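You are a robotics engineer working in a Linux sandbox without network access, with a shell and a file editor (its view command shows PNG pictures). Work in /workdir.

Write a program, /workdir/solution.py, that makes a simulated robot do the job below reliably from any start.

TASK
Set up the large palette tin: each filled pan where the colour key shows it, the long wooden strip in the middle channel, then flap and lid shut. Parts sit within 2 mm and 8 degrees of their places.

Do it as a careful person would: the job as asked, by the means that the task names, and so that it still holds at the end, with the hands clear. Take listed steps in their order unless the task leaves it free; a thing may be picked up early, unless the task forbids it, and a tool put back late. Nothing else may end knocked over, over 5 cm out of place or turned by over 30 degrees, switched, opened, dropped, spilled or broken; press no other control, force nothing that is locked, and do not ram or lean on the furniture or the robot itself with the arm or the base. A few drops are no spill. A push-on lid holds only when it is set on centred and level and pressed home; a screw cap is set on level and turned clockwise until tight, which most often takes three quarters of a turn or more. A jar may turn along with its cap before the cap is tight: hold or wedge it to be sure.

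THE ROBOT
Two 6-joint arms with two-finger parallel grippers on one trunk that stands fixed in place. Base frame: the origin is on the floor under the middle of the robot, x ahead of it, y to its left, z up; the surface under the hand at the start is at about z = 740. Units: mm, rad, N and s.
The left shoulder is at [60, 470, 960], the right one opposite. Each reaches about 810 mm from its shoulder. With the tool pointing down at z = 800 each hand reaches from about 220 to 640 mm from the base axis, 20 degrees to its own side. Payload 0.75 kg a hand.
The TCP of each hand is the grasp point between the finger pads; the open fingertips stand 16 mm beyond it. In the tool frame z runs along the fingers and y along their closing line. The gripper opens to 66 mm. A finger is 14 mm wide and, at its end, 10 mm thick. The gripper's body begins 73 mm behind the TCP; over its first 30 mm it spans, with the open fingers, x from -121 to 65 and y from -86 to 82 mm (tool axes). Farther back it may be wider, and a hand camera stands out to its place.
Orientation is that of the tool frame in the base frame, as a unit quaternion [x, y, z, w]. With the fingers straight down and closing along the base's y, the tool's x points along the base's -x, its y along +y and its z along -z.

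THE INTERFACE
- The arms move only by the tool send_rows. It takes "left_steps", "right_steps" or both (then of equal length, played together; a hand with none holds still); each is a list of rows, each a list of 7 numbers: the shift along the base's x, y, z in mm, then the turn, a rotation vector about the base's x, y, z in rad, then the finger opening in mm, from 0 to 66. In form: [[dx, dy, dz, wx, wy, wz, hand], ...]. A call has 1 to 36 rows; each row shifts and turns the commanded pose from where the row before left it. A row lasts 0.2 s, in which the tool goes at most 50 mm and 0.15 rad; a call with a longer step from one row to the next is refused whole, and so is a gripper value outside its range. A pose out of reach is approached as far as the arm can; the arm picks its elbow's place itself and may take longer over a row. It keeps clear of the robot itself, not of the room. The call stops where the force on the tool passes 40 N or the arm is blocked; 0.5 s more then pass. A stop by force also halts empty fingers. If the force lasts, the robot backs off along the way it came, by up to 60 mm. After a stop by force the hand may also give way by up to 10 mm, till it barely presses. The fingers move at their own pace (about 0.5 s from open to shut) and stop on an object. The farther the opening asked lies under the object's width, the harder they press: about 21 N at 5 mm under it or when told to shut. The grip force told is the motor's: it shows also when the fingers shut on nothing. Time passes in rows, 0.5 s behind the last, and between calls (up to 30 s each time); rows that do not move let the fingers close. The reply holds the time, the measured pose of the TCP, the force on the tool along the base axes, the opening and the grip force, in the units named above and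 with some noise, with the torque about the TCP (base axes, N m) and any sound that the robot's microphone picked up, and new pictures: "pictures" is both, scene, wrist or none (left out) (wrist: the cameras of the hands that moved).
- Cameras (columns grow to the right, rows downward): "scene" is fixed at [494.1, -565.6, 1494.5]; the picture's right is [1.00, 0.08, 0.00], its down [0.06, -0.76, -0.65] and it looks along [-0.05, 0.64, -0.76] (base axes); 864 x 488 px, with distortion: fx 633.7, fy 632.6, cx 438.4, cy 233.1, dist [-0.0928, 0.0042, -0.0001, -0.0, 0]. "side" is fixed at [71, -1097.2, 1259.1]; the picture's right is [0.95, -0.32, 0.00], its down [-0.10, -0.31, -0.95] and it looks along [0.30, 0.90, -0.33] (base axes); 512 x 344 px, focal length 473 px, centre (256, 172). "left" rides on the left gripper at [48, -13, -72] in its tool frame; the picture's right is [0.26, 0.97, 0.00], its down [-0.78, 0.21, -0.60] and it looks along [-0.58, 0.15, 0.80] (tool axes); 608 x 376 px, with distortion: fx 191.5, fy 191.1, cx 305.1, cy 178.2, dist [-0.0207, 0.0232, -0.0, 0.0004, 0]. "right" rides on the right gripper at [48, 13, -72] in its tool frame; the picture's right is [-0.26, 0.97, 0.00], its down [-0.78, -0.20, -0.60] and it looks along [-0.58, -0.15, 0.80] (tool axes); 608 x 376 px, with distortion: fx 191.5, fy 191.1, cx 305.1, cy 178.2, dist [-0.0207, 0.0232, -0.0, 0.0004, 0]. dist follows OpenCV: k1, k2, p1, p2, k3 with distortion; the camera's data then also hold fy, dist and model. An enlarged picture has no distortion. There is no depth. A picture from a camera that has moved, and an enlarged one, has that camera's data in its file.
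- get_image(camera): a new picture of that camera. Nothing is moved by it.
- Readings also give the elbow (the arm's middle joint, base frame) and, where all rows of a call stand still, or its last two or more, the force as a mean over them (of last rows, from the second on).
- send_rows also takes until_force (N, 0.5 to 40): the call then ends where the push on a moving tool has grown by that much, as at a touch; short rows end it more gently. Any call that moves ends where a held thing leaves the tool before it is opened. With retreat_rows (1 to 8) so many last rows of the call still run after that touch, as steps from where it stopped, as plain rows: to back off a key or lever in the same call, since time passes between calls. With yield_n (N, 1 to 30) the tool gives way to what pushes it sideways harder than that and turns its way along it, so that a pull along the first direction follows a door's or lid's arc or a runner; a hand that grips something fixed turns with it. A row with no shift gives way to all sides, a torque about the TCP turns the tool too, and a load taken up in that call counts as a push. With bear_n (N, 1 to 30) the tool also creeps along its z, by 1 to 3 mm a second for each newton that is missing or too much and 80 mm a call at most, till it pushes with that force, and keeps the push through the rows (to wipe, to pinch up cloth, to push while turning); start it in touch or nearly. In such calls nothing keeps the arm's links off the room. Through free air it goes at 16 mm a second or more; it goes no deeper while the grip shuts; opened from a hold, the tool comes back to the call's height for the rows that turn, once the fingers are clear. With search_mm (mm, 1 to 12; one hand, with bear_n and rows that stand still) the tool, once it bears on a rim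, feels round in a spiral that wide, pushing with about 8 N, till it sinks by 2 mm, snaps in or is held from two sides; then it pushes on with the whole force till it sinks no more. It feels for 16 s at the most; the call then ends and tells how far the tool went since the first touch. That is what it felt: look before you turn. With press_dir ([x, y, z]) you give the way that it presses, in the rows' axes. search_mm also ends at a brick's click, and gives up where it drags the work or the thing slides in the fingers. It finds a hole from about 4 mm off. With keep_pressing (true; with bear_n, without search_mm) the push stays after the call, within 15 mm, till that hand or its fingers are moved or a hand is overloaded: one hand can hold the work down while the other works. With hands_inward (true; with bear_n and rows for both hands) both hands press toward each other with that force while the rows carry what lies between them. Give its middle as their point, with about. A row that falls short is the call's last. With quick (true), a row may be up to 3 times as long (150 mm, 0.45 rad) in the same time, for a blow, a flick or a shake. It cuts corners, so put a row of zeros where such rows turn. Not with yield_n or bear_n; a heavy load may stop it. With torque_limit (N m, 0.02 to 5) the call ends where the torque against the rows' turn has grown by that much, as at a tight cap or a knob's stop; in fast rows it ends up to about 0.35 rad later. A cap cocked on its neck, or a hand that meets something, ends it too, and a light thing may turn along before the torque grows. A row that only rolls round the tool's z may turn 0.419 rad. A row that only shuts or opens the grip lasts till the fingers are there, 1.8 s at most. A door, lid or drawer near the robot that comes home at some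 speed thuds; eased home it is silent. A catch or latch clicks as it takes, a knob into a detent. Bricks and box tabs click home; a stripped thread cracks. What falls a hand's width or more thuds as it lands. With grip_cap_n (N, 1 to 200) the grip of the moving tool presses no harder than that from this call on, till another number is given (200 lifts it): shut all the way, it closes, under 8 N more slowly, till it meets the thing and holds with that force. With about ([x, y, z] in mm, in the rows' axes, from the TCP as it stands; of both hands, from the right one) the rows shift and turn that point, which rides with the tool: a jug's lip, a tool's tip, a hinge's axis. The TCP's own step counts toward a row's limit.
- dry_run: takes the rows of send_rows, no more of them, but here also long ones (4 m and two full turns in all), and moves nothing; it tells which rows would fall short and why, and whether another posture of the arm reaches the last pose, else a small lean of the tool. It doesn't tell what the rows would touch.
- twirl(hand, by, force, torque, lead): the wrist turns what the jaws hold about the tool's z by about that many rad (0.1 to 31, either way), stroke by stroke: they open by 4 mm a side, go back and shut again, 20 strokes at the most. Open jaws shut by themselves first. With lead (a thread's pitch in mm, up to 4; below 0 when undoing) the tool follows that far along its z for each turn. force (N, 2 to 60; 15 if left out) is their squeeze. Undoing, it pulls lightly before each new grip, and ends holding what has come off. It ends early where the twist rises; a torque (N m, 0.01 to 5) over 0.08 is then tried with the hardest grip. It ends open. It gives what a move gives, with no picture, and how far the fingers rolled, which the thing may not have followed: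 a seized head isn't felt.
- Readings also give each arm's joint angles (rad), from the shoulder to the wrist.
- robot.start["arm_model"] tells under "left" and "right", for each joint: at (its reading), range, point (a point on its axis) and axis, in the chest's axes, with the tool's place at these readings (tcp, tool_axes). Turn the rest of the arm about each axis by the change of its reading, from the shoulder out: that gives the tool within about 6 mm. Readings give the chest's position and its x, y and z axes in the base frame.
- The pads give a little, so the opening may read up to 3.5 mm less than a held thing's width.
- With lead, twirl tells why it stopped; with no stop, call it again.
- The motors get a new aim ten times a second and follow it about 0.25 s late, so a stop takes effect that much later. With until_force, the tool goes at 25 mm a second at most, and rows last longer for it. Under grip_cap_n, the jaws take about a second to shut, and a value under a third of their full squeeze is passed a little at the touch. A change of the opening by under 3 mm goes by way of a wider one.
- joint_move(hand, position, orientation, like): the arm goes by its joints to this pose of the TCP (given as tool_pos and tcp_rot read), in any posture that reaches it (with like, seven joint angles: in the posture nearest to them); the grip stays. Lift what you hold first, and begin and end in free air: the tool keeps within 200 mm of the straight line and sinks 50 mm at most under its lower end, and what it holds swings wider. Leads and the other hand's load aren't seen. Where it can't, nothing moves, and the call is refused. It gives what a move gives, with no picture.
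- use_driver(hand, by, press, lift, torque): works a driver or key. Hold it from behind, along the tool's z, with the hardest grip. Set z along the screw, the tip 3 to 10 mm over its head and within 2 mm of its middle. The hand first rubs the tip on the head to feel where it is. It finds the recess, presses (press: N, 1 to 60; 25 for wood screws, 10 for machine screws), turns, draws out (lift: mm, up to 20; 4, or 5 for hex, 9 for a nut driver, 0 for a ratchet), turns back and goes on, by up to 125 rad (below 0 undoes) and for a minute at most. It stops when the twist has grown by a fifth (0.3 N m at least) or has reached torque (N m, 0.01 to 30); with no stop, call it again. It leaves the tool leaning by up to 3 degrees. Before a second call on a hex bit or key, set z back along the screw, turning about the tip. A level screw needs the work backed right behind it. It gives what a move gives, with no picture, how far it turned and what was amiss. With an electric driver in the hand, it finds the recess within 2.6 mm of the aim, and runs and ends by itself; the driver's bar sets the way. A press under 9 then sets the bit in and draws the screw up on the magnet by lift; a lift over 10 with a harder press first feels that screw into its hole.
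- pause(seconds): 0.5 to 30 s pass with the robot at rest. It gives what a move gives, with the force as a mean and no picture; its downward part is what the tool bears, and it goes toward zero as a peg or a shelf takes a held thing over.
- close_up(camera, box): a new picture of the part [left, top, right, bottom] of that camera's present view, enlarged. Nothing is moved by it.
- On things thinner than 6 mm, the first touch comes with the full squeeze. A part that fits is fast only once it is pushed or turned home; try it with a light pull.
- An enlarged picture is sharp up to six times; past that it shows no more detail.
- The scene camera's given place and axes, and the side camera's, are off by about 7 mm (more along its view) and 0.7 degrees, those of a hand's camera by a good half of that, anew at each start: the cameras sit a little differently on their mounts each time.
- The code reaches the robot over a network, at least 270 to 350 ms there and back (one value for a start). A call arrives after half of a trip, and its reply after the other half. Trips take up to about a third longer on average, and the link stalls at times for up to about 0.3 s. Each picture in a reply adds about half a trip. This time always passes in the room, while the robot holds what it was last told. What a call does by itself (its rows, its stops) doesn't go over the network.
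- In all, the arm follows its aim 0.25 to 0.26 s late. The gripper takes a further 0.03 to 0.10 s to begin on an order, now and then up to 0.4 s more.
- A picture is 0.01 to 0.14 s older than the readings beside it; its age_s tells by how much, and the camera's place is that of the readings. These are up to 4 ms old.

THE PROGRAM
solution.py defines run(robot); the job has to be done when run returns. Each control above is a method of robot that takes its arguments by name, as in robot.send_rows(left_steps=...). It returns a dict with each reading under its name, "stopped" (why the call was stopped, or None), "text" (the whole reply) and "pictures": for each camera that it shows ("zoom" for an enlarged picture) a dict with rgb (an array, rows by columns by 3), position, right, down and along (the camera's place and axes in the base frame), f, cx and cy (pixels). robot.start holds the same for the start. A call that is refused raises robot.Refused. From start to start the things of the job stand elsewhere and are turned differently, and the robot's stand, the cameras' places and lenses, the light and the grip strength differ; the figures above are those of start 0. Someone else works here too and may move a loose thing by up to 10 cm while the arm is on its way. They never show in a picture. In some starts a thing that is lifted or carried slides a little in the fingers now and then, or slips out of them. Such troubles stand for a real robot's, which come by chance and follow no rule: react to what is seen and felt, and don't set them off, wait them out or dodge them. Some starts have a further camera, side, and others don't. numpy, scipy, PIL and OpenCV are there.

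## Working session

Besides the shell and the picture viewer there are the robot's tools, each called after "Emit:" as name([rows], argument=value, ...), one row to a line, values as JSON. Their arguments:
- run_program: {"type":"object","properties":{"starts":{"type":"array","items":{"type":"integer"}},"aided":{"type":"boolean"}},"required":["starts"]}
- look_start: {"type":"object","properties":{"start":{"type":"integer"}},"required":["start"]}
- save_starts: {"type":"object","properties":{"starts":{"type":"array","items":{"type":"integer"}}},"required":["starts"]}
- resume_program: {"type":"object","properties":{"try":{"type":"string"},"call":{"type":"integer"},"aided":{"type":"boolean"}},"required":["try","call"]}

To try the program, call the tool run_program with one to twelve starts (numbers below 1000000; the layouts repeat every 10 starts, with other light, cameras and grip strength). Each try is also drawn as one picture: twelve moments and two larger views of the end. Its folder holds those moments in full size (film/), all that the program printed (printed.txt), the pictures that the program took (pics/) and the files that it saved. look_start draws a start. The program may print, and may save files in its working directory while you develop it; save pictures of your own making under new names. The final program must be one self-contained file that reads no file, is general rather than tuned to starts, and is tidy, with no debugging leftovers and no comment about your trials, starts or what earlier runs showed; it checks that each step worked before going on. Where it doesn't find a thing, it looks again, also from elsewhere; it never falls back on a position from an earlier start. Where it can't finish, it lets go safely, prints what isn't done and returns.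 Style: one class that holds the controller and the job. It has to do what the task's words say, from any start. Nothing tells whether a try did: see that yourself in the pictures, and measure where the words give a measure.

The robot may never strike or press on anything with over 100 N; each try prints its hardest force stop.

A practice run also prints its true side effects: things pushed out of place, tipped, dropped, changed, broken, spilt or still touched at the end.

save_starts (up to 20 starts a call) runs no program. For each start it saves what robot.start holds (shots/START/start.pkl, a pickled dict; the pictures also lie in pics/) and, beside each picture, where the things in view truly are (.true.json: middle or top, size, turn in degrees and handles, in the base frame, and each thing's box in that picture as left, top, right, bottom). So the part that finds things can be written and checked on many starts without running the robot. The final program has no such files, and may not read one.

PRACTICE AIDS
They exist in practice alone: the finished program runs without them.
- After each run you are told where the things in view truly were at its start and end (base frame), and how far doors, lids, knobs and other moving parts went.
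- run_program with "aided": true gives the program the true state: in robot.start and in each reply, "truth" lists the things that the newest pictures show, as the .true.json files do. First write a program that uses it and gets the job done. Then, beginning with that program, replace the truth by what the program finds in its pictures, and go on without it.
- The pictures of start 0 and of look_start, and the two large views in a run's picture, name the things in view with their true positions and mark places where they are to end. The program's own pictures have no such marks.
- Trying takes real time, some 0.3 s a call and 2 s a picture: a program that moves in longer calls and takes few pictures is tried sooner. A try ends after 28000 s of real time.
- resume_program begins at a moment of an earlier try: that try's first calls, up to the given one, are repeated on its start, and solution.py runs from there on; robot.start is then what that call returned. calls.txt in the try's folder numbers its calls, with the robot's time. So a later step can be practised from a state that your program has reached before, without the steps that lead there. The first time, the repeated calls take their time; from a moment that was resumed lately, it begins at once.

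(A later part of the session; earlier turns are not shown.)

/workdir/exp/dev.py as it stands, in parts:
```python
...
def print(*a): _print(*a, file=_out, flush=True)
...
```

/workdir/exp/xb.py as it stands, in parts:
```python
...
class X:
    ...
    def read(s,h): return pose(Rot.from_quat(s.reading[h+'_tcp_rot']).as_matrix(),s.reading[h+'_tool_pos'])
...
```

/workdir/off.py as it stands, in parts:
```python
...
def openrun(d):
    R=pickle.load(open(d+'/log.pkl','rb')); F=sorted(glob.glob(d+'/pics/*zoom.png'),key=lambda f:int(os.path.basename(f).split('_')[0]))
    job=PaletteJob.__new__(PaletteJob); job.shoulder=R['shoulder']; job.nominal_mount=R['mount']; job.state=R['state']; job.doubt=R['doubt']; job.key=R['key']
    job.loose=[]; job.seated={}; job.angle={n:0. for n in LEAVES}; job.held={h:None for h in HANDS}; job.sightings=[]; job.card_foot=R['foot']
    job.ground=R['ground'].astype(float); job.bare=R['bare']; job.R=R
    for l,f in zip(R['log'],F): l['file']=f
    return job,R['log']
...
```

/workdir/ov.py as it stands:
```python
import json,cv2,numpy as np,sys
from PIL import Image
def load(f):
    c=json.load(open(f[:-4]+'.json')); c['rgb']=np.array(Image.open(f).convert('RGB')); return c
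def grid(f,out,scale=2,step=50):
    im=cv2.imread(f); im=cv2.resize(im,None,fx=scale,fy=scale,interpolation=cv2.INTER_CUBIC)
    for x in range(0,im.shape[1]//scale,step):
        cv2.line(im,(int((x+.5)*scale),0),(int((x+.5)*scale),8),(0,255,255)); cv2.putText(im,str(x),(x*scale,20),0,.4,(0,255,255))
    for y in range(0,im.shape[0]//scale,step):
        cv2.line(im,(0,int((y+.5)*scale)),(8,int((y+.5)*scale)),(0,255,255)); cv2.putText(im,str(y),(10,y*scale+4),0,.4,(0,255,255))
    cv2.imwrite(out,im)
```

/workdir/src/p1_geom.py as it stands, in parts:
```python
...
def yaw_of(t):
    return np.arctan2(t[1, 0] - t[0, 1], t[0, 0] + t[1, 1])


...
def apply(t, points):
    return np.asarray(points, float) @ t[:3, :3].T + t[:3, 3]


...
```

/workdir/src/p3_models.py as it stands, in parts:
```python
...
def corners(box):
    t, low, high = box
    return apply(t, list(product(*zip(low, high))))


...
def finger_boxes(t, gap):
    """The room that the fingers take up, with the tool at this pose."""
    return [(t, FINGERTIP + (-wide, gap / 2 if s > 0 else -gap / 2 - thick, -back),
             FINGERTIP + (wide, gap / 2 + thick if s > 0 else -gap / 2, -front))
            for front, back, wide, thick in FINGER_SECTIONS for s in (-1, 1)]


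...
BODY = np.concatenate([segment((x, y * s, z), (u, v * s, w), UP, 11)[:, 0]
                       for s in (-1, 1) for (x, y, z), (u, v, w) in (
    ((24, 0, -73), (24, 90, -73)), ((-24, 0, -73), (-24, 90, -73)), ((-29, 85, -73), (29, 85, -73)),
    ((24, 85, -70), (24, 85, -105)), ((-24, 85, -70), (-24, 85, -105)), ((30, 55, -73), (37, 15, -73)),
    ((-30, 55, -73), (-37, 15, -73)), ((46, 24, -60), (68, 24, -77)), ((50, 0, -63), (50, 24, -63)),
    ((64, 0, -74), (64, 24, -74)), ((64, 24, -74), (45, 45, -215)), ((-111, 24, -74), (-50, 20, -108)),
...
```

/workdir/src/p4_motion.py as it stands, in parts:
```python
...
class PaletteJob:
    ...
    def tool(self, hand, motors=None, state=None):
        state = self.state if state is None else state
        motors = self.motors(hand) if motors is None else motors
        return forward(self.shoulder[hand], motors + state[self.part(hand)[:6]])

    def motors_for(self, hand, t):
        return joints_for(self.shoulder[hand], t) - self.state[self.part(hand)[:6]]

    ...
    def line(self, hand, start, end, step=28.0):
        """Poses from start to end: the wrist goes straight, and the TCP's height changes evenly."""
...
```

```bash
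cd /workdir && cat src/p6_plan.py src/p7_handling.py
```

```text
    # ---- Planning ---------------------------------------------------------------------------------

    def seat(self, place, tin=None):
        """The pose of a part in its place."""
        return (self.tin() if tin is None else tin) @ (CHANNEL if place == "strip" else SLOTS[place])

    def strain(self, hand, t, gap, boxes, margin):
        """How awkward it is for a hand to come down to a pose from above; infinite if it can't."""
        q = self.motors_for(hand, t)
        if not (in_range(q) and self.reachable(hand, over(t)) and self.room_clear(t, gap, LOW_BODY)
                and all(self.things_clear(shifted(t, (0, 0, z)), gap, boxes, margin) for z in (0, 14, 30))):
            return np.inf
        return awkwardness(q) + 3 * (not self.room_clear(t, gap))

    def release_height(self, load, at, boxes):
        """How near to its seat a part can be brought before the fingers would meet the tin or what is in it."""
        t = at @ inverse(load.hold)
        return next((z for z in np.arange(1.5, 14, 0.6)
                     if self.things_clear(shifted(t, (0, 0, z)), load.width + 5, boxes, 0.8)), 14.0)

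    def picks(self, at, half, final, boxes):
        """The ways in which either hand can lift a part from a pose, the plainest first."""
        if separation([(at, np.array([-half[0], -half[1], 4]), np.array([*half, 45]))], boxes) < -1.5:
            return
        for way, hand, source in product(grips(half, final), HANDS, both_ways(at)):
            for gap, margin, extra in ((way.width + 12, 2, 0), (way.width + 6, 0.8, 1.5)):
                cost = self.strain(hand, source @ inverse(way.hold), gap, boxes, margin)
                if cost < np.inf:
                    yield SimpleNamespace(hand=hand, way=way, source=source, gap=gap, cost=way.cost + cost + extra)
                    break

    def best_move(self, picks, target, boxes, seating):
        """The plainest of these picks that can put the part down at the target, or None."""
        best = None
        for pick in picks:
            if best is not None and pick.way.cost + seating > best.cost:
                break
            for end in both_ways(target):
                if not self.reachable(pick.hand, end @ inverse(pick.way.hold)):
                    continue
                drop = self.release_height(pick.way, end, boxes) if seating else 0
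                opening, margin = (5, 0.5) if seating else (12, 4)
                cost = pick.cost + drop / 6 + self.strain(
                    pick.hand, shifted(end, (0, 0, drop)) @ inverse(pick.way.hold), pick.way.width + opening, boxes, margin)
                if cost < (np.inf if best is None else best.cost):
                    best = SimpleNamespace(**{**vars(pick), "cost": cost}, target=end, seating=seating)
        return best

    def seating_move(self, thing, at):
        """How a part that lies at a pose can go straight into its place, with the flap lying open."""
        angle, self.angle["flap"] = self.angle["flap"], 0.0
        boxes = self.obstacles(without=thing)
        self.angle["flap"] = angle
        return self.best_move(self.picks(at, thing.half, True, boxes), self.seat(thing.place), boxes, True)

    def free_spots(self, thing):
        """Poses on the bare table, clear of the open tin and the other parts, that a part may be left at."""
        room = 4 * cv2.distanceTransform(self.bare.astype(np.uint8), cv2.DIST_L2, 3)
        tin = self.tin()
        boxes = [part_box(other.pose, other.half) for other in self.loose if other is not thing]
        boxes.append((tin, np.array([-150, -90, 0]), np.array([160, 90, PART_HEIGHT])))

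        def remoteness(point):
            return (max(np.linalg.norm(point - shoulder) for shoulder in self.shoulder.values())
                    + 0.3 * np.linalg.norm(point - tin[:3, 3]) + 0.3 * np.linalg.norm(point - thing.pose[:3, 3]))

        for point in sorted(GROUND[::4, ::4][room[::4, ::4] > 20], key=remoteness):
            for yaw in np.radians((0, 90, 45, 135, 22, 68, 112, 158)):
                t = flat_pose(*point, yaw_of(tin) + yaw)
                rim = apply(t, RIMS[thing.half])
                if (sample(room, (rim[None, :, :2] - GROUND[0, 0, :2]) / 4).min() > 11
                        and separation([part_box(t, thing.half)], boxes) > 14):
                    yield t

    def relay_move(self, thing):
        """How a part can be moved to a spot from where it can go into its place, or else nearer to one."""
        boxes = self.obstacles(without=thing)
        picks, moves = list(islice(self.picks(thing.pose, thing.half, False, boxes), 30)), []
        for index, spot in enumerate(islice(self.free_spots(thing), 500) if picks else ()):
            move = self.best_move(picks, spot, boxes, False)
            if move is not None:
                onward = self.seating_move(thing, spot)
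                move.cost += 20 + index / 100 if onward is None else onward.cost
                moves.append(move)
                if sum(move.cost < 20 for move in moves) >= 8 or len(moves) > 40:
                    break
        return min(moves, key=lambda move: move.cost, default=None)

    def touch(self, points, boxes):
        """The plainest way to set shut fingers on each of these points in turn: the hand and its poses."""
        best = None
        for lean, turn, hand in product((0, 0.12, -0.12, 0.25, -0.25, 0.4, 0.55, 0.7, 0.8), range(16), HANDS):
            if best is not None and 4 * lean ** 2 > best.cost:
                break
            axes = tool_axes(yaw_of(self.tin()) + turn * np.pi / 8, lean)
            poses = [pose(axes, point - axes @ (FINGERTIP + (np.sign(lean) * PAD_HALF_WIDTH, 0, 0))) for point in points]
            cost = 4 * lean ** 2 + sum(self.strain(hand, t, 0, boxes, 0.5) for t in poses) / len(poses)
            if cost < (np.inf if best is None else best.cost):
                best = SimpleNamespace(hand=hand, poses=poses, cost=cost)
        return best

    # ---- Picking up and putting down --------------------------------------------------------------

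    def lower(self, hand, end, points, height, tolerance):
        """Lower the tool to a pose from a hover this high over it. Returns how much too high it ends."""
        middle = np.atleast_2d(points).mean(axis=0)
        if not self.settle(hand, shifted(end, (0, 0, height)), points, (tolerance, 2.0)):
            return np.inf
        if not self.sink(hand, middle, (0, 0, (apply(end, middle) - apply(self.tool(hand), middle))[2])):
            return np.inf
        return (apply(self.tool(hand), middle) - apply(end, middle))[2]

    def rise(self, hand, gap=None):
        """Go straight up, slowly at first; once the fingers are clear they may open to a gap."""
        t = self.tool(hand)
        top = over(t)[2, 3] - t[2, 3]
        heights = np.r_[3, 7, 12, np.linspace(18, top, 3)]
        gaps = [self.gap[hand]] * 4 + [gap or self.gap[hand]] * 2
        return self.follow(hand, [self.motors_for(hand, shifted(t, (0, 0, z))) for z in heights], 2, gaps)

    def refit(self, hand, thing, at):
        """The pose of a part that should lie near a pose, from a close picture; None if it isn't there."""
        view = self.view_of(hand, square(shifted(at, (0, 0, 6)), thing.half[0] + 14, thing.half[1] + 14))
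        camera, spread = self.eye(view), (6, 6, 0.1, 0.004, 0.004, 0.15)
        boxes = [(inverse(at) @ t, low, high) for t, low, high in self.obstacles(without=thing)]
        fits = [self.fit_part(view, thing.half, inverse(camera) @ at @ pose(position=(x, y, 0)), spread,
                              (4, 2.5, 1.2, 0.6), boxes) for x, y in product((0, -4, 4), repeat=2)]
        fit = max(fits, key=lambda f: f.count)
        if fit.share < 0.5 or fit.count < 30:
            return None
        t = camera @ fit.pose
        if thing.half == PAN and pan_tint(view, fit.pose) is not None:
            thing.tint = pan_tint(view, fit.pose)
        return flat_pose(*t[:3, 3], yaw_of(t))

    def holding(self, hand):
        return abs(self.reading[hand + "_finger_gap"] - (self.held[hand].width - 1.5)) < 3.5

    def pick(self, thing, move):
        """Lift a part. Returns whether the hand holds it."""
        hand, hold = move.hand, move.way.hold
        self.gap[hand] = move.gap
        if not self.travel(hand, over(move.source @ inverse(hold))):
            return False
        source = self.refit(hand, thing, move.source)
        if source is None:
            return False
        thing.pose, t = source, source @ inverse(hold)
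        if self.strain(hand, t, move.gap, self.obstacles(without=thing), -0.5) == np.inf:
            return False
        if self.lower(hand, t, FINGERTIP, 9 if move.seating else 12, (move.gap - move.way.width) / 7) > 1.5:
            self.rise(hand)
            return False
        thing.hold, thing.width = inverse(self.tool(hand)) @ source, move.way.width
        thing.hold[1, 3] = hold[1, 3]
        self.set_gap(hand, move.way.width - 7)
        self.held[hand] = thing
        self.loose = [other for other in self.loose if other is not thing]
        return self.rise(hand) and self.holding(hand)

    def check_hold(self, hand):
        """Measure how the hand holds its part. Returns whether the part showed."""
        thing, mount = self.held[hand], self.mount(hand)
        top = self.tool(hand) @ thing.hold @ pose(position=(0, 0, PART_HEIGHT))
        view = self.view_of(hand, square(top, thing.half[0] + 8, thing.half[1] + 8), margin=0)
        pivot, along = pose(position=FINGERTIP), np.abs(thing.hold[0, :3]).round()
        spread = np.r_[(1, 1, 2) + 2 * along, 0.08 + 0.12 * along[1], 0.08 + 0.12 * along[0], 0.04]
        fits = [self.fit_part(view, thing.half, inverse(mount) @ pivot @ pose(ry(pitch), (x, 0, 0)) @ inverse(pivot)
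                              @ thing.hold, spread, (2.5, 1.5, 0.8, 0.4))
                for pitch, x in product((0, 0.2, -0.2), (0, 3, -3))]
        fit = max(fits, key=lambda f: f.count)
        if fit.share > 0.5:
            thing.hold = mount @ fit.pose
        return fit.share > 0.5

    def tin_near(self, hand, at):
        """The tin's pose, from a close picture round a pose in it; None if it doesn't show there."""
        view, thing = self.view_of(hand, square(shifted(at, (0, 0, 12)), 65, 65)), self.held[hand]
        if thing is not None:
            cover(view, corners(part_box(inverse(self.mount(hand)) @ thing.hold, thing.half)), 1.5)
        return self.see_tin(view)

    def let_go(self, hand, opening):
        """Open the fingers by so much, and go up."""
        thing, self.held[hand] = self.held[hand], None
        thing.pose = self.tool(hand) @ thing.hold
        self.set_gap(hand, thing.width + opening)
        self.rise(hand, 50)

    def put_down(self, hand, spot):
        """Leave the held part on the table. Returns whether it got there."""
        thing = self.held[hand]
        if not (self.travel(hand, over(spot @ inverse(thing.hold))) and self.holding(hand)):
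            return False
        self.check_hold(hand)
        self.lower(hand, shifted(spot, (0, 0, 1)) @ inverse(thing.hold), FINGERTIP, 8, 3)
        if not self.holding(hand):
            return False
        self.let_go(hand, 10)
        thing.pose = flat_pose(*thing.pose[:2, 3], TABLE, yaw_of(thing.pose))
        self.loose.append(thing)
        return True

    def put_aside(self, hand):
        """Leave the held part wherever there is room, or note that it has left the hand."""
        thing, boxes = self.held[hand], self.obstacles()
        spots = (end for spot in self.free_spots(thing) for end in both_ways(spot)
                 if self.strain(hand, end @ inverse(thing.hold), thing.width + 10, boxes, 3) < 3)
        for spot in islice(spots, 0, 60, 15):
            if not self.holding(hand) or self.put_down(hand, spot):
                break
        if self.held[hand] and self.holding(hand):
            raise RuntimeError(f"the {hand} hand found no room to put a part down")
        self.held[hand] = None

    def put_in(self, hand, target):
        """Let the held part down into its place in the tin. Returns whether it was let go over it."""
        thing = self.held[hand]
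        local = inverse(self.tin()) @ target
        for _ in range(3):
            if not (self.travel(hand, shifted(self.tin() @ local, (0, 0, 23)) @ inverse(thing.hold))
                    and self.holding(hand)):
                return False
            before, expected = thing.hold, self.tin()
            self.check_hold(hand)
            tin = self.tin_near(hand, self.tin() @ local)
            if tin is None:
                return False
            if max(np.abs(difference(a, b) * (1, 1, 1, 60, 60, 60)).max()
                   for a, b in ((thing.hold, before), (tin, expected))) < 6:
                break
        drop = self.release_height(thing, tin @ local, self.obstacles() if tin is None else
                                   [(tin @ t, low, high) for t, low, high in self.tin_boxes()])
        end = shifted(tin @ local, (0, 0, drop)) @ inverse(thing.hold)
        ends = apply(thing.hold, [(0, s * thing.half[1], 0) for s in (-1, 1)])
        if not self.reachable(hand, end) or self.lower(hand, end, ends, max(12 - drop, 2), 0.8) == np.inf:
            self.rise(hand)
            return False
        if not self.holding(hand):
            return False
        self.let_go(hand, 5 if drop > 3 else 8)
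        return True

    # ---- Checking and mending how a part sits -----------------------------------------------------

    def sitting(self, hand, thing):
        """The part's pose relative to its seat, from where the hand is; None if it doesn't show near it."""
        view = self.view_of(hand, square(shifted(self.seat(thing.place), (0, 0, 8)), 60, max(55, thing.half[1] + 15)))
        self.seated[thing.place] = thing
        tin = self.see_tin(view)
        del self.seated[thing.place]
        if tin is None:
            return None
        guess = inverse(self.eye(view)) @ self.seat(thing.place, tin)
        fits = [self.fit_part(view, thing.half, guess @ pose(rot((tilt * y, -tilt * x, 0)), (3 * x, 3 * y, z)),
                              (2, 2, 2, 0.15, 0.1, 0.1), (3, 1.5, 0.8, 0.4))
                for x, y, z, tilt in ((0, 0, 0, 0), (0, 0, 4, 0), (0, 1, 2, 0.22), (0, -1, 2, 0.22),
                                      (1, 0, 2, 0.15), (-1, 0, 2, 0.15))]
        fit = max(fits, key=lambda f: f.count)
        return inverse(guess) @ fit.pose if fit.share > 0.5 else None

    def drag(self, start, shift, boxes):
        """Press shut fingertips on a point of a part and draw it along. Returns the hand, or None if none can."""
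        touch = self.touch([start, start + shift], boxes)
        if touch is None:
            return None
        hand, (first, last) = touch.hand, touch.poses
        self.gap[hand] = 0
        if self.travel(hand, over(first)) and self.lower(hand, shifted(first, -PRESS * UP), FINGERTIP, 8, 2) < np.inf:
            offset = self.tool(hand)[2, 3] - first[2, 3]
            self.follow(hand, [self.motors_for(hand, shifted(t, -PRESS * UP))
                               for t in self.line(hand, first, last, 2)], 2)
        self.rise(hand, 50)
        return hand

    def fix(self, hand, thing):
        """See that a part that was let go over its place sits in it, nudging it if not. Returns whether it does."""
        for _ in range(5):
            t = self.sitting(hand, thing)
            if t is None:
                return False
            if t[2, 3] < 2 and t[2, 2] > np.cos(0.08) and np.hypot(*t[:2, 3]) < 2.5 and abs(yaw_of(t)) < 0.08:
                self.seated[thing.place] = thing
                return True
            seat = self.seat(thing.place)
            way = np.r_[8 * t[:2, 2] - t[:2, 3], 0]
            hand = self.drag(apply(seat @ t, (0, 0, PART_HEIGHT)), seat[:3, :3] @ (way + 2 * unit(way)),
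                             self.obstacles()[:6])
            if hand is None:
                break
        return False

    def carry_out(self, thing, move):
        """Pick a part up and put it where the move says. Returns whether all went as planned."""
        hand = move.hand
        done = self.pick(thing, move) and (
            self.put_in(hand, move.target) and self.fix(hand, thing) if move.seating else self.put_down(hand, move.target))
        if self.held[hand]:
            self.put_aside(hand)
        return done
```

```bash
cd /workdir && cat src/p8_leaves.py src/p9_job.py; cat exp/dev.py exp/y6.py; cat off.py build.sh
```

```text
    # ---- The flap and the lid ---------------------------------------------------------------------

    def leaf_plan(self, name, hand, steps):
        """A hand's way through these steps (leaf's angle, pose in the tin's frame, gap), with its cost.

        None if the arm can't follow them, or if the hand would touch anything but the leaf.
        """
        tin, other = self.tin(), "lid" if name == "flap" else "flap"
        fixed = [(tin @ t, low, high) for t, low, high in (TIN_BODY, self.leaf_box(other))]
        fixed += [part_box(thing.pose, thing.half) for thing in self.loose]
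        path = np.array([self.motors_for(hand, tin @ local) for _, local, _ in steps])
        if not in_range(path) or np.abs(np.diff(path, axis=0)).max() > 0.7:
            return None
        cost = max(awkwardness(q) for q in path)
        for angle, local, gap in steps:
            t, (turned, low, high) = tin @ local, self.leaf_box(name, angle)
            if not (self.room_clear(t, gap, LOW_BODY + 8) and self.things_clear(t, gap, fixed, 0.5)
                    and body_clear(t, [(tin @ turned, low, high)])):
                return None
        low = not all(self.room_clear(tin @ local, gap) for _, local, gap in steps)
        return SimpleNamespace(hand=hand, steps=steps, cost=cost + 1.5 * low)

    def best_leaf_plan(self, name, ways, steps_of):
        """The plainest plan among these ways to handle a leaf."""
        best = None
        for way in sorted(ways, key=lambda way: way.cost):
            if best is not None and way.cost >= best.cost:
                break
            steps = steps_of(way)
            for plan in filter(None, (self.leaf_plan(name, hand, steps) for hand in HANDS)):
                if best is None or plan.cost + way.cost < best.cost:
                    best, plan.cost, plan.way = plan, plan.cost + way.cost, way
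        return best

    def straddling(self, name, start, end, slack):
        """The plan to swing a leaf from one angle to another, between fingers that have so much slack."""
        def steps_of(way):
            steps, depth = [], 26.0
            for angle in np.linspace(start, end, round(abs(end - start) / 0.1) + 1):
                while depth > 5:
                    t, gap = straddle(name, way, angle, depth, slack)
                    fingers = finger_boxes(t, gap if slack else gap + 5)
                    if (gap <= OPEN and min(corners(box)[:, 2].min() for box in fingers[:2]) > 1
                            and separation(fingers, [TIN_BODY]) > 1.5):
                        steps.append((angle, t, gap if slack else gap + 5))
                        break
                    depth -= 0.6 if depth < 12 else 2
            return steps

        ways = [SimpleNamespace(side=side, radius=radius, flip=flip, roll=roll,
                                axis=unit((np.tan(skew), -side * np.sin(lean), -np.cos(lean))),
                                cost=abs(radius - 70) / 40 + 2 * (1 - roll) + 2 * abs(skew) + 4 * abs(lean - 0.58))
                for side, radius, flip, roll, skew, lean in product(
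                    (1, -1), (70, 82, 56, 42), (1, -1), (1, 0.7), (0, 0.2, -0.2, 0.4, -0.4), (0.62, 0.52, 0.75))]
        return self.best_leaf_plan(name, ways, steps_of)

    def pinching(self):
        """The plan to raise the lid by its side wall, for it lies too low to get a finger under it."""
        def steps_of(way):
            return [(u * UPRIGHT, pinch(way, u * UPRIGHT, way.first + u * (way.last - way.first)), 16)
                    for u in np.linspace(0, 1, 18)]

        ways = [SimpleNamespace(side=side, radius=radius, heading=heading, first=first, last=last, lean=lean,
                                cost=abs(radius - 80) / 40 + 2 * abs(first - 0.1) + 2 * abs(last - 1.15) + 5 * lean)
                for side, radius, heading, first, last, lean in product(
                    (1, -1), (80, 62, 45), (0, np.pi), (0.1, 0.3, 0.5), (1.15, 0.95, 0.8), (0, 0.15, 0.3))]
        return self.best_leaf_plan("lid", ways, steps_of)

    def glance(self, hand):
        """Refresh the tin's place from where the hand is."""
        return self.see_tin(self.view_of(hand, square(self.tool(hand) @ pose(position=FINGERTIP), 90, 110)))

    def play(self, plan, gaps=True):
        """Take the hand through a plan's steps."""
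        tin = self.tin()
        path = [self.motors_for(plan.hand, tin @ local) for _, local, _ in plan.steps]
        return self.follow(plan.hand, path, 3, [gap for _, _, gap in plan.steps] if gaps else ())

    def raise_leaf(self, name):
        """Stand a leaf up, pinching it so lightly that it can turn between the pads."""
        plan = self.pinching() if name == "lid" else self.straddling(name, 0, UPRIGHT, 0)
        hand, (_, first, gap), last = plan.hand, plan.steps[0], plan.steps[-1][1]
        entry = shifted(first, (0, 9 * plan.way.side * (name == "flap"), 0))
        self.gap[hand] = gap
        self.travel(hand, over(self.tin() @ entry))
        self.glance(hand)
        self.lower(hand, self.tin() @ entry, FINGERTIP, 11, 1.5)
        if name == "flap":
            self.go(hand, self.tin() @ first, step=3)
        self.set_gap(hand, 0, grip_cap_n=2)
        self.play(plan, gaps=False)
        self.set_gap(hand, 22, grip_cap_n=200)
        self.angle[name] = UPRIGHT
        self.go(hand, self.tin() @ last @ pose(position=(0, 0, -45)), step=6)
        return hand

    def lower_leaf(self, name, end):
        """Ease a standing leaf down, open or shut, between the open fingers."""
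        plan = self.straddling(name, self.angle[name], end, 6)
        hand, first, last = plan.hand, plan.steps[0][1], plan.steps[-1][1]
        self.gap[hand] = 56
        self.travel(hand, self.tin() @ first @ pose(position=(0, 0, -58)))
        self.glance(hand)
        self.go(hand, self.tin() @ first, step=8)
        self.play(plan)
        self.angle[name] = end
        self.go(hand, self.tin() @ shifted(last, (0, 14 * plan.way.side, -6 * (end > 0))), step=1.5)
        self.rise(hand)
        return hand

    # ---- The job ----------------------------------------------------------------------------------

    def due(self):
        """The known parts whose turn it is: the pans, and the strip once they are all in."""
        half = PAN if len(self.seated) < len(SLOTS) else STRIP
        return [thing for thing in self.loose if thing.half == half and thing.place is not None]

    def next_move(self):
        """The next part to handle and its move: into its place if any can go there, else to a better spot."""
        for plan in (lambda thing: self.seating_move(thing, thing.pose), self.relay_move):
            moves = []
            for thing in self.due():
                move = plan(thing)
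                if move is not None:
                    moves.append((thing, move))
                    if move.cost < 2.5:
                        break
            if moves:
                return min(moves, key=lambda pair: pair[1].cost)
        return None

    def clear_under_flap(self):
        """Stand the flap up, move what lies under it out into the open, and lay it back."""
        hand = self.raise_leaf("flap")
        _, low, high = self.leaf_box("flap", 0)
        for _ in range(3):
            tin = self.tin()
            for side in (-1, 1):
                point = apply(tin, (-100, 40 * side, 0))
                self.scan(HANDS[int(point[1] < tin[1, 3] - 10)], point, yaw_of(tin), 240)
            self.map_table()
            self.assign()
            covered = [thing for thing in self.loose if thing.place is not None and separation(
                [part_box(thing.pose, thing.half)], [(tin, low * (1, 1, 0), high)]) < 6]
            moves = ((thing, self.relay_move(thing)) for thing in covered)
            if all(move is None or self.carry_out(thing, move) for thing, move in moves):
                break
        self.lower_leaf("flap", 0.0)

    def fill(self):
        """Put the pans and then the strip into the tin."""
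        setbacks = 0
        while len(self.seated) <= len(SLOTS):
            if setbacks > 12:
                raise RuntimeError("some parts could not be found or seated")
            choice = self.next_move()
            if choice is None:
                setbacks += 2
                self.clear_under_flap()
                if self.next_move() is None:
                    self.survey()
            elif not self.carry_out(*choice):
                setbacks += 1
                self.survey()

    def shut(self):
        """Shut the flap and then the lid."""
        for name in LEAVES:
            self.raise_leaf(name)
            self.lower_leaf(name, np.pi)

    def work(self):
        for hand in HANDS:
            self.anchor(hand, PARKED[hand])
        for hand in HANDS:
            self.calibrate(hand)
        self.read_key(HANDS[-1])
        self.survey()
        self.fill()
        self.shut()
        for hand in HANDS:
            self.park(hand)


import pickle, time as _time, traceback
np.set_printoptions(precision=1, suppress=True, linewidth=170)
LOG = []
_out = open('dev.txt', 'w')
_print = print
def print(*a): _print(*a, file=_out, flush=True)
_fit_pose = fit_pose


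class Spy:
    def __init__(s, robot): s.now = None; s.r = robot; s.start = robot.start; s.Refused = robot.Refused; s.n = 0; s.truth = {}; s.last = None; s.take(robot.start)
    def take(s, r):
        if r.get('truth'): s.now = r['truth']
    def __getattr__(s, k):
        f = getattr(s.r, k)
        def g(**a):
            s.n += 1; r = f(**a); s.take(r); s.last = r
            if r.get('stopped') or 'out of reach' in r['text']: print('  !! call', s.n, k, r.get('stopped'), r['text'][:300].replace('\n', ' | '))
            snd = [l for l in r['text'].split('\n') if 'sound' in l.lower() or 'heard' in l.lower()]
            if snd: print('  ~ call', s.n, snd)
            return r
        return g


class Dev(PaletteJob):
    def __init__(s, robot):
        super().__init__(Spy(robot))
    def say(s, *a): print(f"[{s.reading['time']:.0f}s #{s.robot.n}]", *a)
    def view_of(s, hand, points, margin=1.5):
        v = super().view_of(hand, points, margin); v.n = s.robot.n
        LOG.append(dict(n=v.n, hand=hand, motors=v.motors, state=s.state.copy(), gap=s.reading[hand + '_finger_gap'], angle=dict(s.angle),
                        seated=list(s.seated), held=s.held[hand] and dict(vars(s.held[hand])), truth=getattr(s.robot, 'now', None), points=np.array(points)))
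        return v
    def dump(s):
        pickle.dump(dict(log=LOG, state=s.state, doubt=s.doubt, mount=s.nominal_mount, shoulder=s.shoulder, key=s.key, ground=s.ground.astype(np.float16), bare=s.bare,
                         loose=[vars(t) for t in s.loose], foot=s.card_foot), open('log.pkl', 'wb'))


def run(robot):
    job = DEV(robot)
    try: job.experiment()
    except Exception: print(traceback.format_exc()[-1500:]); _print('EXC')
    finally: job.dump()


class DEV(Dev):
    def tr(s):
        return [t for t in (s.robot.now or [])]
    def pick(s, thing, move):
        t = move.source @ inverse(move.way.hold)
        s.say('PICK', thing.place, thing.pose[:2, 3], move.hand, 'w', move.way.width, 'lean %.0f' % (np.degrees(np.arccos(-t[2, 2]))), 'gap', move.gap, 'c %.1f' % move.cost, 'seat' if move.seating else move.target[:2, 3])
        s.way = move.way
        ok = super().pick(thing, move)
        if not ok: s.say('  pick failed', s.reading[move.hand + '_finger_gap'])
        return ok
    def refit(s, hand, thing, at):
        r = super().refit(hand, thing, at)
        if r is None: s.say('  refit None')
        elif np.abs(difference(r, at)[:3]).max() > 3: s.say('  refit', difference(r, at)[:3])
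        return r
    def check_hold(s, hand):
        ok = super().check_hold(hand); d = inverse(s.way.hold) @ s.held[hand].hold
        s.say('  hold', ok, d[:3, 3], rotvec(d) * 57.3, s.reading[hand + '_finger_gap']); return ok
    def tin_near(s, hand, at):
        r = super().tin_near(hand, at); s.near = r
        if r is None: s.say('  tin not seen')
        return r
    def let_go(s, hand, opening):
        th = s.held[hand]
        if opening < 10:
            d = inverse(s.seat(th.place, s.near)) @ s.tool(hand) @ th.hold; d = min(both_ways(d), key=lambda t: -t[0, 0])
            s.say('  release', d[:3, 3], rotvec(d) * 57.3)
        super().let_go(hand, opening)
    def sitting(s, hand, thing):
        d = super().sitting(hand, thing)
        s.say('  sits', None if d is None else (d[:3, 3], rotvec(d) * 57.3)); return d
    def drag(s, start, shift, boxes):
        s.say('  DRAG', shift); return super().drag(start, shift, boxes)
    def survey(s, *a):
        super().survey(*a); s.say('SURVEY', len(s.loose), [t.place for t in s.loose])
    def play(s, plan, gaps=True):
        s.say('LEAF', plan.hand, 'c %.1f' % plan.cost, {k: np.round(v, 2).tolist() for k, v in vars(plan.way).items()}, difference(s.tool(plan.hand), s.tin() @ plan.steps[0][1])[:3], s.reading[plan.hand + '_finger_gap'])
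        r = super().play(plan, gaps); s.shot(); return r
    def shot(s):
        r = s.robot.close_up(camera='scene', box=[280, 110, 600, 360]); s.say('   ', [(t['name'][-4:], t.get('now'), t['centre']) for t in r.get('truth') or [] if 'tin' in t['name']])
    def experiment(s):
        s.work(); s.shot()
# offline harness: rebuild views of a dev run
import pickle,glob,json,sys,os
src=''.join(open(f).read() for f in sorted(glob.glob('/workdir/src/p[1-9]_*.py')))
exec(src)
from ov import load
np.set_printoptions(precision=2,suppress=True,linewidth=170)
def openrun(d):
    R=pickle.load(open(d+'/log.pkl','rb')); F=sorted(glob.glob(d+'/pics/*zoom.png'),key=lambda f:int(os.path.basename(f).split('_')[0]))
    job=PaletteJob.__new__(PaletteJob); job.shoulder=R['shoulder']; job.nominal_mount=R['mount']; job.state=R['state']; job.doubt=R['doubt']; job.key=R['key']
    job.loose=[]; job.seated={}; job.angle={n:0. for n in LEAVES}; job.held={h:None for h in HANDS}; job.sightings=[]; job.card_foot=R['foot']
    job.ground=R['ground'].astype(float); job.bare=R['bare']; job.R=R
    for l,f in zip(R['log'],F): l['file']=f
    return job,R['log']
def getview(job,l,margin=1.5,own=False):
    v=make_view(load(l['file'])); v.hand,v.motors=l['hand'],l['motors']; job.angle=dict(l['angle']); job.seated={k:None for k in l['seated']}
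    if own: job.state=l['state']
    if margin:
        for backs in ((0,50),(50,80)):
            for f in finger_points(l['gap'],backs): cover(v,apply(inverse(job.mount(v.hand)),f),margin)
    return v
def bgr(v,scale=1): return cv2.resize(v.rgb[...,::-1].astype(np.uint8),None,fx=scale,fy=scale,interpolation=cv2.INTER_CUBIC)
def dots(im,v,P,scale=1,col=(0,255,0),r=12):
    P=P[:,0] if P.ndim==3 else P
    for u in project(v,P[P[:,2]>10]):
        if abs(u).max()<3000: cv2.circle(im,tuple(int(round(x)) for x in ((u+.5)*scale-.5)*16),r,col,-1,cv2.LINE_AA,4)
    return im
def tile(ims,cols,out='/workdir/my/m.png'):
    h=max(i.shape[0] for i in ims); w=max(i.shape[1] for i in ims)
    W=np.zeros((h*((len(ims)+cols-1)//cols),w*cols,3),np.uint8)
    for k,i in enumerate(ims): W[k//cols*h:k//cols*h+i.shape[0],k%cols*w:k%cols*w+i.shape[1]]=i
    cv2.imwrite(out,W)
def truth(k):
    T={}
    for f in glob.glob(f'/workdir/shots/{k%10}/pics/*.true.json'):
        for t in json.load(open(f))['things']: T[(t['name'],tuple(t['centre']))]=t
    return list(T.values())
#!/bin/bash
# ./build.sh            -> final solution.py ;  ./build.sh exp/x.py -> dev build with that experiment
cd /workdir
if [ -z "$1" ]; then cat src/p[1-9]_*.py > solution.py; else cat src/p[1-9]_*.py exp/dev.py "$@" > solution.py; fi
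python3 -m py_compile solution.py && wc -l solution.py
```

```bash
cd /workdir && ls runs/021*/ && ls runs/021*/film | head -20 && sed -n 330,340p runs/021*/calls.txt | cut -c1-400; sed -n 444,450p runs/021*/calls.txt | cut -c1-400; cat runs/021*/dev.txt | head -120
```

```text
calls.txt
dev.txt
film
film.png
log.pkl
pics
printed.txt
solution.py
00_0s.png
01_40s.png
02_99s.png
03_154s.png
04_244s.png
05_341s.png
06_527s.png
07_728s.png
08_898s.png
09_1053s.png
10_1301s.png
11_1463s.png
330 746.6 s send_rows
331 749.1 s send_rows
332 750.8 s send_rows
333 752.2 s send_rows
334 754.9 s send_rows
335 755.2 s close_up
336 764.5 s send_rows
337 764.9 s close_up
338 767.7 s send_rows
339 770.2 s send_rows
340 772.7 s send_rows
444 1022.1 s send_rows
445 1024.1 s send_rows
446 1026.1 s send_rows
447 1028.8 s send_rows
448 1032.0 s send_rows
449 1032.4 s close_up
450 1033.1 s close_up
[108s #48] SURVEY 11 [12, 3, 5, 2, 11, 4, 7, 1, 0, 9, 6]
[108s #48] PICK 12 [ 280.3 -203.1] right w 19.0 lean 0 gap 31.0 c 0.3 seat
  !! call 58 send_rows stopped in row 11 (right hand): the held thing left the tool; the commanded pose is now the measured one time: 134.1 | left_tool_pos: [318.5, 349.0, 997.3] | left_tcp_rot: [0.024, 0.999, 0.016, 0.041] | left_ft_force: [2.1, -1.8, 0.9] | left_mean force: [2.57, -2.52, 0.09] | left_torque: [0.04, 0.08, 0.08] | left_finger_gap: 66.1 | left_finger_force: 0.1 | left_joint angles: [0.483, -0.257, 0.0, 2.059, -0.066, 1.281, 
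[174s #77] SURVEY 11 [10, 3, 5, 2, 4, 11, 7, 1, 0, 9, 6]
[174s #77] PICK 3 [ 429.  -224.7] right w 19.0 lean 0 gap 31.0 c 0.2 seat
[183s #80]   refit [-3.2  0.2 -0.1]
[195s #86]   hold True [ 1.8  0.2 -2.5] [-0.  -0.2 -0.4] 18.0
[213s #94]   release [-0.2  0.3  1.7] [0.3 0.  0.4]
[217s #97]   sits (array([-0.4, -0.4,  0.7]), array([-0.8,  0.2,  0.4]))
[217s #97] PICK 5 [ 374.8 -178. ] right w 19.0 lean 0 gap 31.0 c 0.2 seat
[233s #105]   hold True [3.1 0.3 0.6] [ 1.2 -1.1  0.2] 18.0
[246s #111]   release [-0.4 -0.3  0.4] [-0.1 -0.1 -0.1]
[250s #114]   sits (array([-1.5, -0.8,  1.5]), array([-3.5,  2.1, -0.7]))
[250s #114] PICK 2 [ 455.6 -167.4] right w 19.0 lean 0 gap 31.0 c 0.9 seat
[269s #122]   hold True [ 2.9  0.1 -0.4] [ 0.1 -1.7 -0. ] 17.9
[292s #132]   release [-0.8  0.1  5.1] [-0.  -0.1  0.4]
[296s #135]   sits (array([-0.5, -0.2,  0.7]), array([ 0.2, -0. , -0. ]))
[296s #135] PICK 4 [ 574.1 -187. ] right w 19.0 lean 14 gap 31.0 c 1.2 seat
[316s #144]   hold True [-0.1  0.6 -1.9] [ 1.3 -2.9  0.3] 17.7
[329s #150]   release [-0.3 -0.1  4.4] [-0.1 -0.2  0. ]
[333s #153]   sits (array([-0.6, -0.5,  0.7]), array([-0.9,  0.4,  0.3]))
[333s #153] PICK 11 [ 517. -160.] right w 19.0 lean 0 gap 31.0 c 0.4 seat
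[361s #163]   hold True [ 0.7  0.4 -3.6] [ 0.8  0.1 -0.3] 18.1
[369s #167]   release [-0.6 -0.2  1.2] [-0.1 -0.2  0. ]
[374s #170]   sits (array([-0.2,  0. , -0. ]), array([-0.1, -0.2,  0.2]))
[374s #170] PICK 7 [244.5  48. ] left w 30.0 lean 20 gap 42.0 c 2.1 seat
[386s #173]   pick failed 42.0
[423s #190] SURVEY 6 [7, 1, 0, 9, 6, 10]
[423s #190] PICK 7 [244.2  49.4] left w 19.0 lean 20 gap 31.0 c 2.1 seat
[453s #201]   hold True [ 2.1 -0.2 -1. ] [-1.4 -3.4 -0. ] 18.0
[464s #206]   release [ 0.3 -0.1 10. ] [-0.4 -0.2  0.1]
[468s #209]   sits (array([0.3, 1.4, 1.8]), array([ 9.5, -3.8, -0.3]))
[468s #209]   DRAG [-1.3 -4.7  0. ]
[491s #218]   sits (array([-0.2,  1.8,  2.8]), array([ 6.3, -4. ,  1.7]))
[491s #218]   DRAG [-0.4 -4.7  0. ]
[503s #224]   sits (array([0.1, 1.6, 2.4]), array([ 6. , -5.6,  2.3]))
[503s #224]   DRAG [-1.4 -4.4  0. ]
[514s #230]   sits (array([-0.1,  1.7,  2.5]), array([ 6.3, -4.9,  2.1]))
[514s #230]   DRAG [-0.8 -4.6  0. ]
[526s #236]   sits (array([-0.2,  1.9,  3. ]), array([ 6.8, -5. ,  2.1]))
[526s #236]   DRAG [-0.6 -4.9  0. ]
[578s #259] SURVEY 5 [1, 0, 9, 6, 10]
[578s #259] PICK 1 [317.3  79.8] left w 19.0 lean 14 gap 31.0 c 1.3 seat
[604s #269]   hold True [-0.   0.2 -2.1] [ 0.6 -0.3  0.2] 18.1
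[627s #279]   release [-0.   0.3  3.1] [0.  0.1 0.1]
[631s #282]   sits (array([0.1, 0.6, 0.2]), array([3.7, 0.7, 0.7]))
[631s #282] PICK 0 [262.7 124.6] left w 19.0 lean 7 gap 31.0 c 1.5 seat
[660s #292]   hold True [ 0.7 -0.  -1.8] [ 0.1 -1.3  0.3] 17.8
[681s #301]   release [-0.2 -0.4  8.2] [-0.  -0.1  0.1]
[685s #304]   sits (array([-1.1,  0.6, -1.1]), array([ 2.6,  4.5, -0.3]))
[685s #304]   DRAG [ 3.6 -1.9  0. ]
[705s #312]   sits (array([-0. ,  0.4,  0.4]), array([ 1.1, -1.6,  1.2]))
[705s #312] PICK 9 [435.7 116.1] left w 30.0 lean 26 gap 42.0 c 2.9 seat
[728s #322]   hold True [ 0.3  2.3 -1.1] [ 0.5 -0.2  0.1] 29.0
[751s #332]   release [-0.2  0.7  7.7] [0.2 0.1 0. ]
[755s #335]   sits (array([-0.3,  0.9,  0.3]), array([-0.5, -0. ,  1.2]))
[755s #335] PICK 6 [555.7 109.3] left w 30.0 lean 20 gap 42.0 c 2.4 [246.   8.]
[784s #345]   hold True [ 0.   0.4 -2.7] [0.4 2.3 0.1] 29.0
[793s #349] PICK 6 [248.4   7.4] right w 30.0 lean 7 gap 42.0 c 1.7 seat
[819s #359]   hold True [-0.2 -2.2  2.1] [-7.9 -1.4 -1.6] 29.1
[819s #360]   tin not seen
[824s #362]   hold True [-0.8 -1.7  2.6] [-3.5 -3.  -0.8] 29.1
[874s #384] SURVEY 3 [10, 6, 7]
[874s #384] PICK 6 [260.4  52.7] right w 30.0 lean 0 gap 42.0 c 1.7 seat
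[884s #387]   refit None
[884s #387]   pick failed 41.8
[923s #404] SURVEY 3 [10, 6, 7]
[923s #404] PICK 6 [260.6  52.8] right w 30.0 lean 0 gap 42.0 c 1.7 seat
[951s #414]   hold True [-0.2 -1.5  1. ] [-6.3 -1.3 -2.2] 29.1
[951s #415]   tin not seen
[956s #417]   hold True [-0.2  0.8  0.2] [ 1.3 -0.5 -1.5] 29.1
[1005s #439] SURVEY 3 [10, 6, 7]
[1005s #439] PICK 6 [293.6  69.9] right w 19.0 lean 14 gap 31.0 c 1.8 seat
[1032s #449]   hold False [ 0.5  0.  -0.1] [-0.1 -0.1 -0.1] 18.2
[1032s #450]   tin not seen
[1037s #452]   hold False [ 0.5  0.  -0.1] [-0.1 -0.1 -0.1] 18.2
[1087s #474] SURVEY 5 [10, 8, 12, 6, 13]
[1087s #474] PICK 12 [ 524.6 -174.1] right w 19.0 lean 0 gap 31.0 c 0.9 seat
[1108s #481]   pick failed 30.9
[1148s #498] SURVEY 5 [10, 8, 12, 6, 13]
[1148s #498] PICK 12 [ 524.6 -173.8] right w 19.0 lean 0 gap 31.0 c 0.9 seat
[1174s #507]   pick failed 31.0
[1213s #524] SURVEY 5 [10, 8, 12, 6, 13]
[1213s #524] PICK 12 [ 524.2 -173.6] right w 19.0 lean 0 gap 31.0 c 0.9 seat
[1234s #531]   pick failed 31.2
[1277s #548] SURVEY 5 [10, 8, 12, 6, 13]
[1277s #548] PICK 12 [ 524.3 -173.5] right w 19.0 lean 0 gap 31.0 c 0.9 seat
[1301s #556]   pick failed 31.2
[1340s #573] SURVEY 5 [10, 8, 12, 6, 13]
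[1340s #573] PICK 12 [ 523.7 -174. ] right w 19.0 lean 0 gap 31.0 c 0.9 seat
[1361s #580]   pick failed 30.9
[1403s #597] SURVEY 5 [10, 8, 12, 6, 13]
[1403s #597] PICK 12 [ 524.5 -173.3] right w 19.0 lean 0 gap 31.0 c 0.9 seat
[1424s #604]   pick failed 30.9
[1462s #621] SURVEY 5 [10, 8, 12, 6, 13]
Traceback (most recent call last):
  File "solution.py", line 1710, in run
    try: job.experiment()
         ~~~~~~~~~~~~~~^^
  File "solution.py", line 1756, in experiment
    s.work(); s.shot()
    ~~~~~~^^
  File "solution.py", line 1664, in work
    self.fill()
    ~~~~~~~~~^^
  File "solution.py", line 1640, in fill
    raise RuntimeError("some parts could not be found or seated")
RuntimeError: some parts could not be found or seated
```

```bash
cd /workdir && cat runs/021*/printed.txt | tail -30 | cut -c1-600; cat > t21.py <<'E'
exec(open('off.py').read())
import glob
job,L=openrun(glob.glob('runs/021*')[0])
by={l['n']:l for l in L}
print(sorted(by)[-60:])
for a,b in ((335,337),(442,449)):
    la,lb=by[a],by[b]; job.state=la['state']; h=la['hand']
    s=job.tool(h,la['motors']); e=job.tool(h,lb['motors'])
    print(h,la['motors'],lb['motors'],s[:3,3],e[:3,3],'tin',job.tin()[:3,3],np.degrees(yaw_of(job.tin())))
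    for t in job.line(h,s,e):
        tin=job.tin(); 
        fb=finger_boxes(t,50)
        print(t[:3,3],job.motors_for(h,t),'body z %.0f'%(apply(t,BODY)[:,2].min()-740),'tip z %.0f'%(min(corners(b)[:,2].min() for b in fb)-740), 'lean %.0f'%np.degrees(np.arccos(-t[2,2])))
E
python3 t21.py
```

```text
EXC
[463, 465, 468, 470, 472, 474, 477, 483, 485, 487, 489, 492, 494, 496, 498, 501, 509, 511, 513, 515, 518, 520, 522, 524, 527, 533, 535, 537, 539, 542, 544, 546, 548, 551, 558, 560, 562, 564, 567, 569, 571, 573, 576, 582, 584, 586, 588, 591, 593, 595, 597, 600, 606, 608, 610, 612, 615, 617, 619, 621]
left [-0.84  1.03  0.88 -0.3   0.9   0.92] [-0.58  0.97  0.97 -0.22  0.91 -2.26] [456.54 -22.98 785.44] [556.41 112.6  784.1 ] tin [431.63 -54.21 740.  ] 0.7553912296913471
[460.52 -17.87 785.39] [-0.83  1.02  0.89 -0.29  0.9   0.8 ] body z 81 tip z 26 lean 25
[464.5  -12.75 785.33] [-0.82  1.01  0.9  -0.29  0.9   0.68] body z 80 tip z 25 lean 24
[468.47  -7.61 785.28] [-0.81  1.01  0.91 -0.29  0.9   0.56] body z 80 tip z 23 lean 24
[472.42  -2.47 785.23] [-0.8   1.01  0.92 -0.29  0.89  0.44] body z 80 tip z 22 lean 24
[476.37   2.68 785.18] [-0.79  1.    0.93 -0.28  0.89  0.32] body z 81 tip z 20 lean 24
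[480.3    7.84 785.13] [-0.78  1.    0.93 -0.28  0.89  0.19] body z 81 tip z 19 lean 24
[484.22  13.01 785.08] [-0.77  0.99  0.94 -0.28  0.89  0.07] body z 80 tip z 18 lean 23
[488.13  18.18 785.02] [-0.76  0.99  0.95 -0.28  0.89 -0.05] body z 79 tip z 18 lean 23
[492.03  23.37 784.97] [-0.75  0.99  0.95 -0.27  0.89 -0.17] body z 78 tip z 17 lean 23
[495.91  28.56 784.92] [-0.74  0.98  0.96 -0.27  0.89 -0.29] body z 78 tip z 17 lean 23
[499.79  33.76 784.87] [-0.73  0.98  0.96 -0.27  0.89 -0.42] body z 78 tip z 17 lean 23
[503.65  38.97 784.82] [-0.72  0.98  0.96 -0.26  0.89 -0.54] body z 79 tip z 17 lean 23
[507.5   44.19 784.77] [-0.71  0.98  0.97 -0.26  0.89 -0.66] body z 80 tip z 17 lean 22
[511.33  49.41 784.72] [-0.7   0.98  0.97 -0.26  0.89 -0.79] body z 79 tip z 17 lean 22
[515.16  54.64 784.66] [-0.69  0.97  0.97 -0.26  0.89 -0.91] body z 79 tip z 17 lean 22
[518.97  59.88 784.61] [-0.68  0.97  0.98 -0.25  0.89 -1.03] body z 80 tip z 17 lean 22
[522.77  65.12 784.56] [-0.67  0.97  0.98 -0.25  0.89 -1.15] body z 81 tip z 18 lean 22
[526.56  70.37 784.51] [-0.66  0.97  0.98 -0.25  0.89 -1.28] body z 82 tip z 18 lean 21
[530.34  75.63 784.46] [-0.65  0.97  0.98 -0.24  0.89 -1.4 ] body z 84 tip z 19 lean 21
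[534.1   80.9  784.41] [-0.64  0.97  0.98 -0.24  0.9  -1.52] body z 82 tip z 20 lean 21
[537.85  86.17 784.35] [-0.63  0.97  0.98 -0.24  0.9  -1.65] body z 80 tip z 21 lean 21
[541.59  91.44 784.3 ] [-0.62  0.97  0.98 -0.23  0.9  -1.77] body z 79 tip z 22 lean 21
[545.31  96.72 784.25] [-0.61  0.97  0.98 -0.23  0.9  -1.89] body z 78 tip z 23 lean 21
[549.03 102.01 784.2 ] [-0.6   0.97  0.98 -0.23  0.91 -2.02] body z 78 tip z 25 lean 20
[552.72 107.3  784.15] [-0.59  0.97  0.97 -0.22  0.91 -2.14] body z 79 tip z 26 lean 20
[556.41 112.6  784.1 ] [-0.58  0.97  0.97 -0.22  0.91 -2.26] body z 80 tip z 27 lean 20
right [1.11 0.93 1.02 0.19 1.02 2.18] [0.74 0.84 1.2  0.14 1.28 0.67] [293.96  66.95 784.53] [ 405.21 -117.3   785.  ] tin [431.72 -54.24 740.  ] 0.779444970483059
[308.09  45.52 784.58] [1.07 0.9  1.07 0.18 1.04 2.01] body z 96 tip z 28 lean 13
[321.74  24.24 784.63] [1.03 0.88 1.11 0.18 1.06 1.84] body z 99 tip z 28 lean 11
[334.92   3.15 784.69] [0.99 0.87 1.14 0.18 1.08 1.67] body z 100 tip z 28 lean 11
[347.64 -17.7  784.74] [0.95 0.85 1.17 0.17 1.11 1.5 ] body z 101 tip z 28 lean 10
[359.93 -38.29 784.79] [0.91 0.84 1.19 0.16 1.14 1.34] body z 101 tip z 28 lean 10
[371.81 -58.57 784.84] [0.86 0.84 1.2  0.16 1.17 1.17] body z 100 tip z 28 lean 11
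[383.3  -78.52 784.89] [0.82 0.84 1.2  0.15 1.2  1.  ] body z 98 tip z 28 lean 12
[394.42 -98.11 784.95] [0.78 0.84 1.2  0.15 1.24 0.83] body z 96 tip z 28 lean 13
[ 405.21 -117.3   785.  ] [0.74 0.84 1.2  0.14 1.28 0.67] body z 93 tip z 28 lean 14
```

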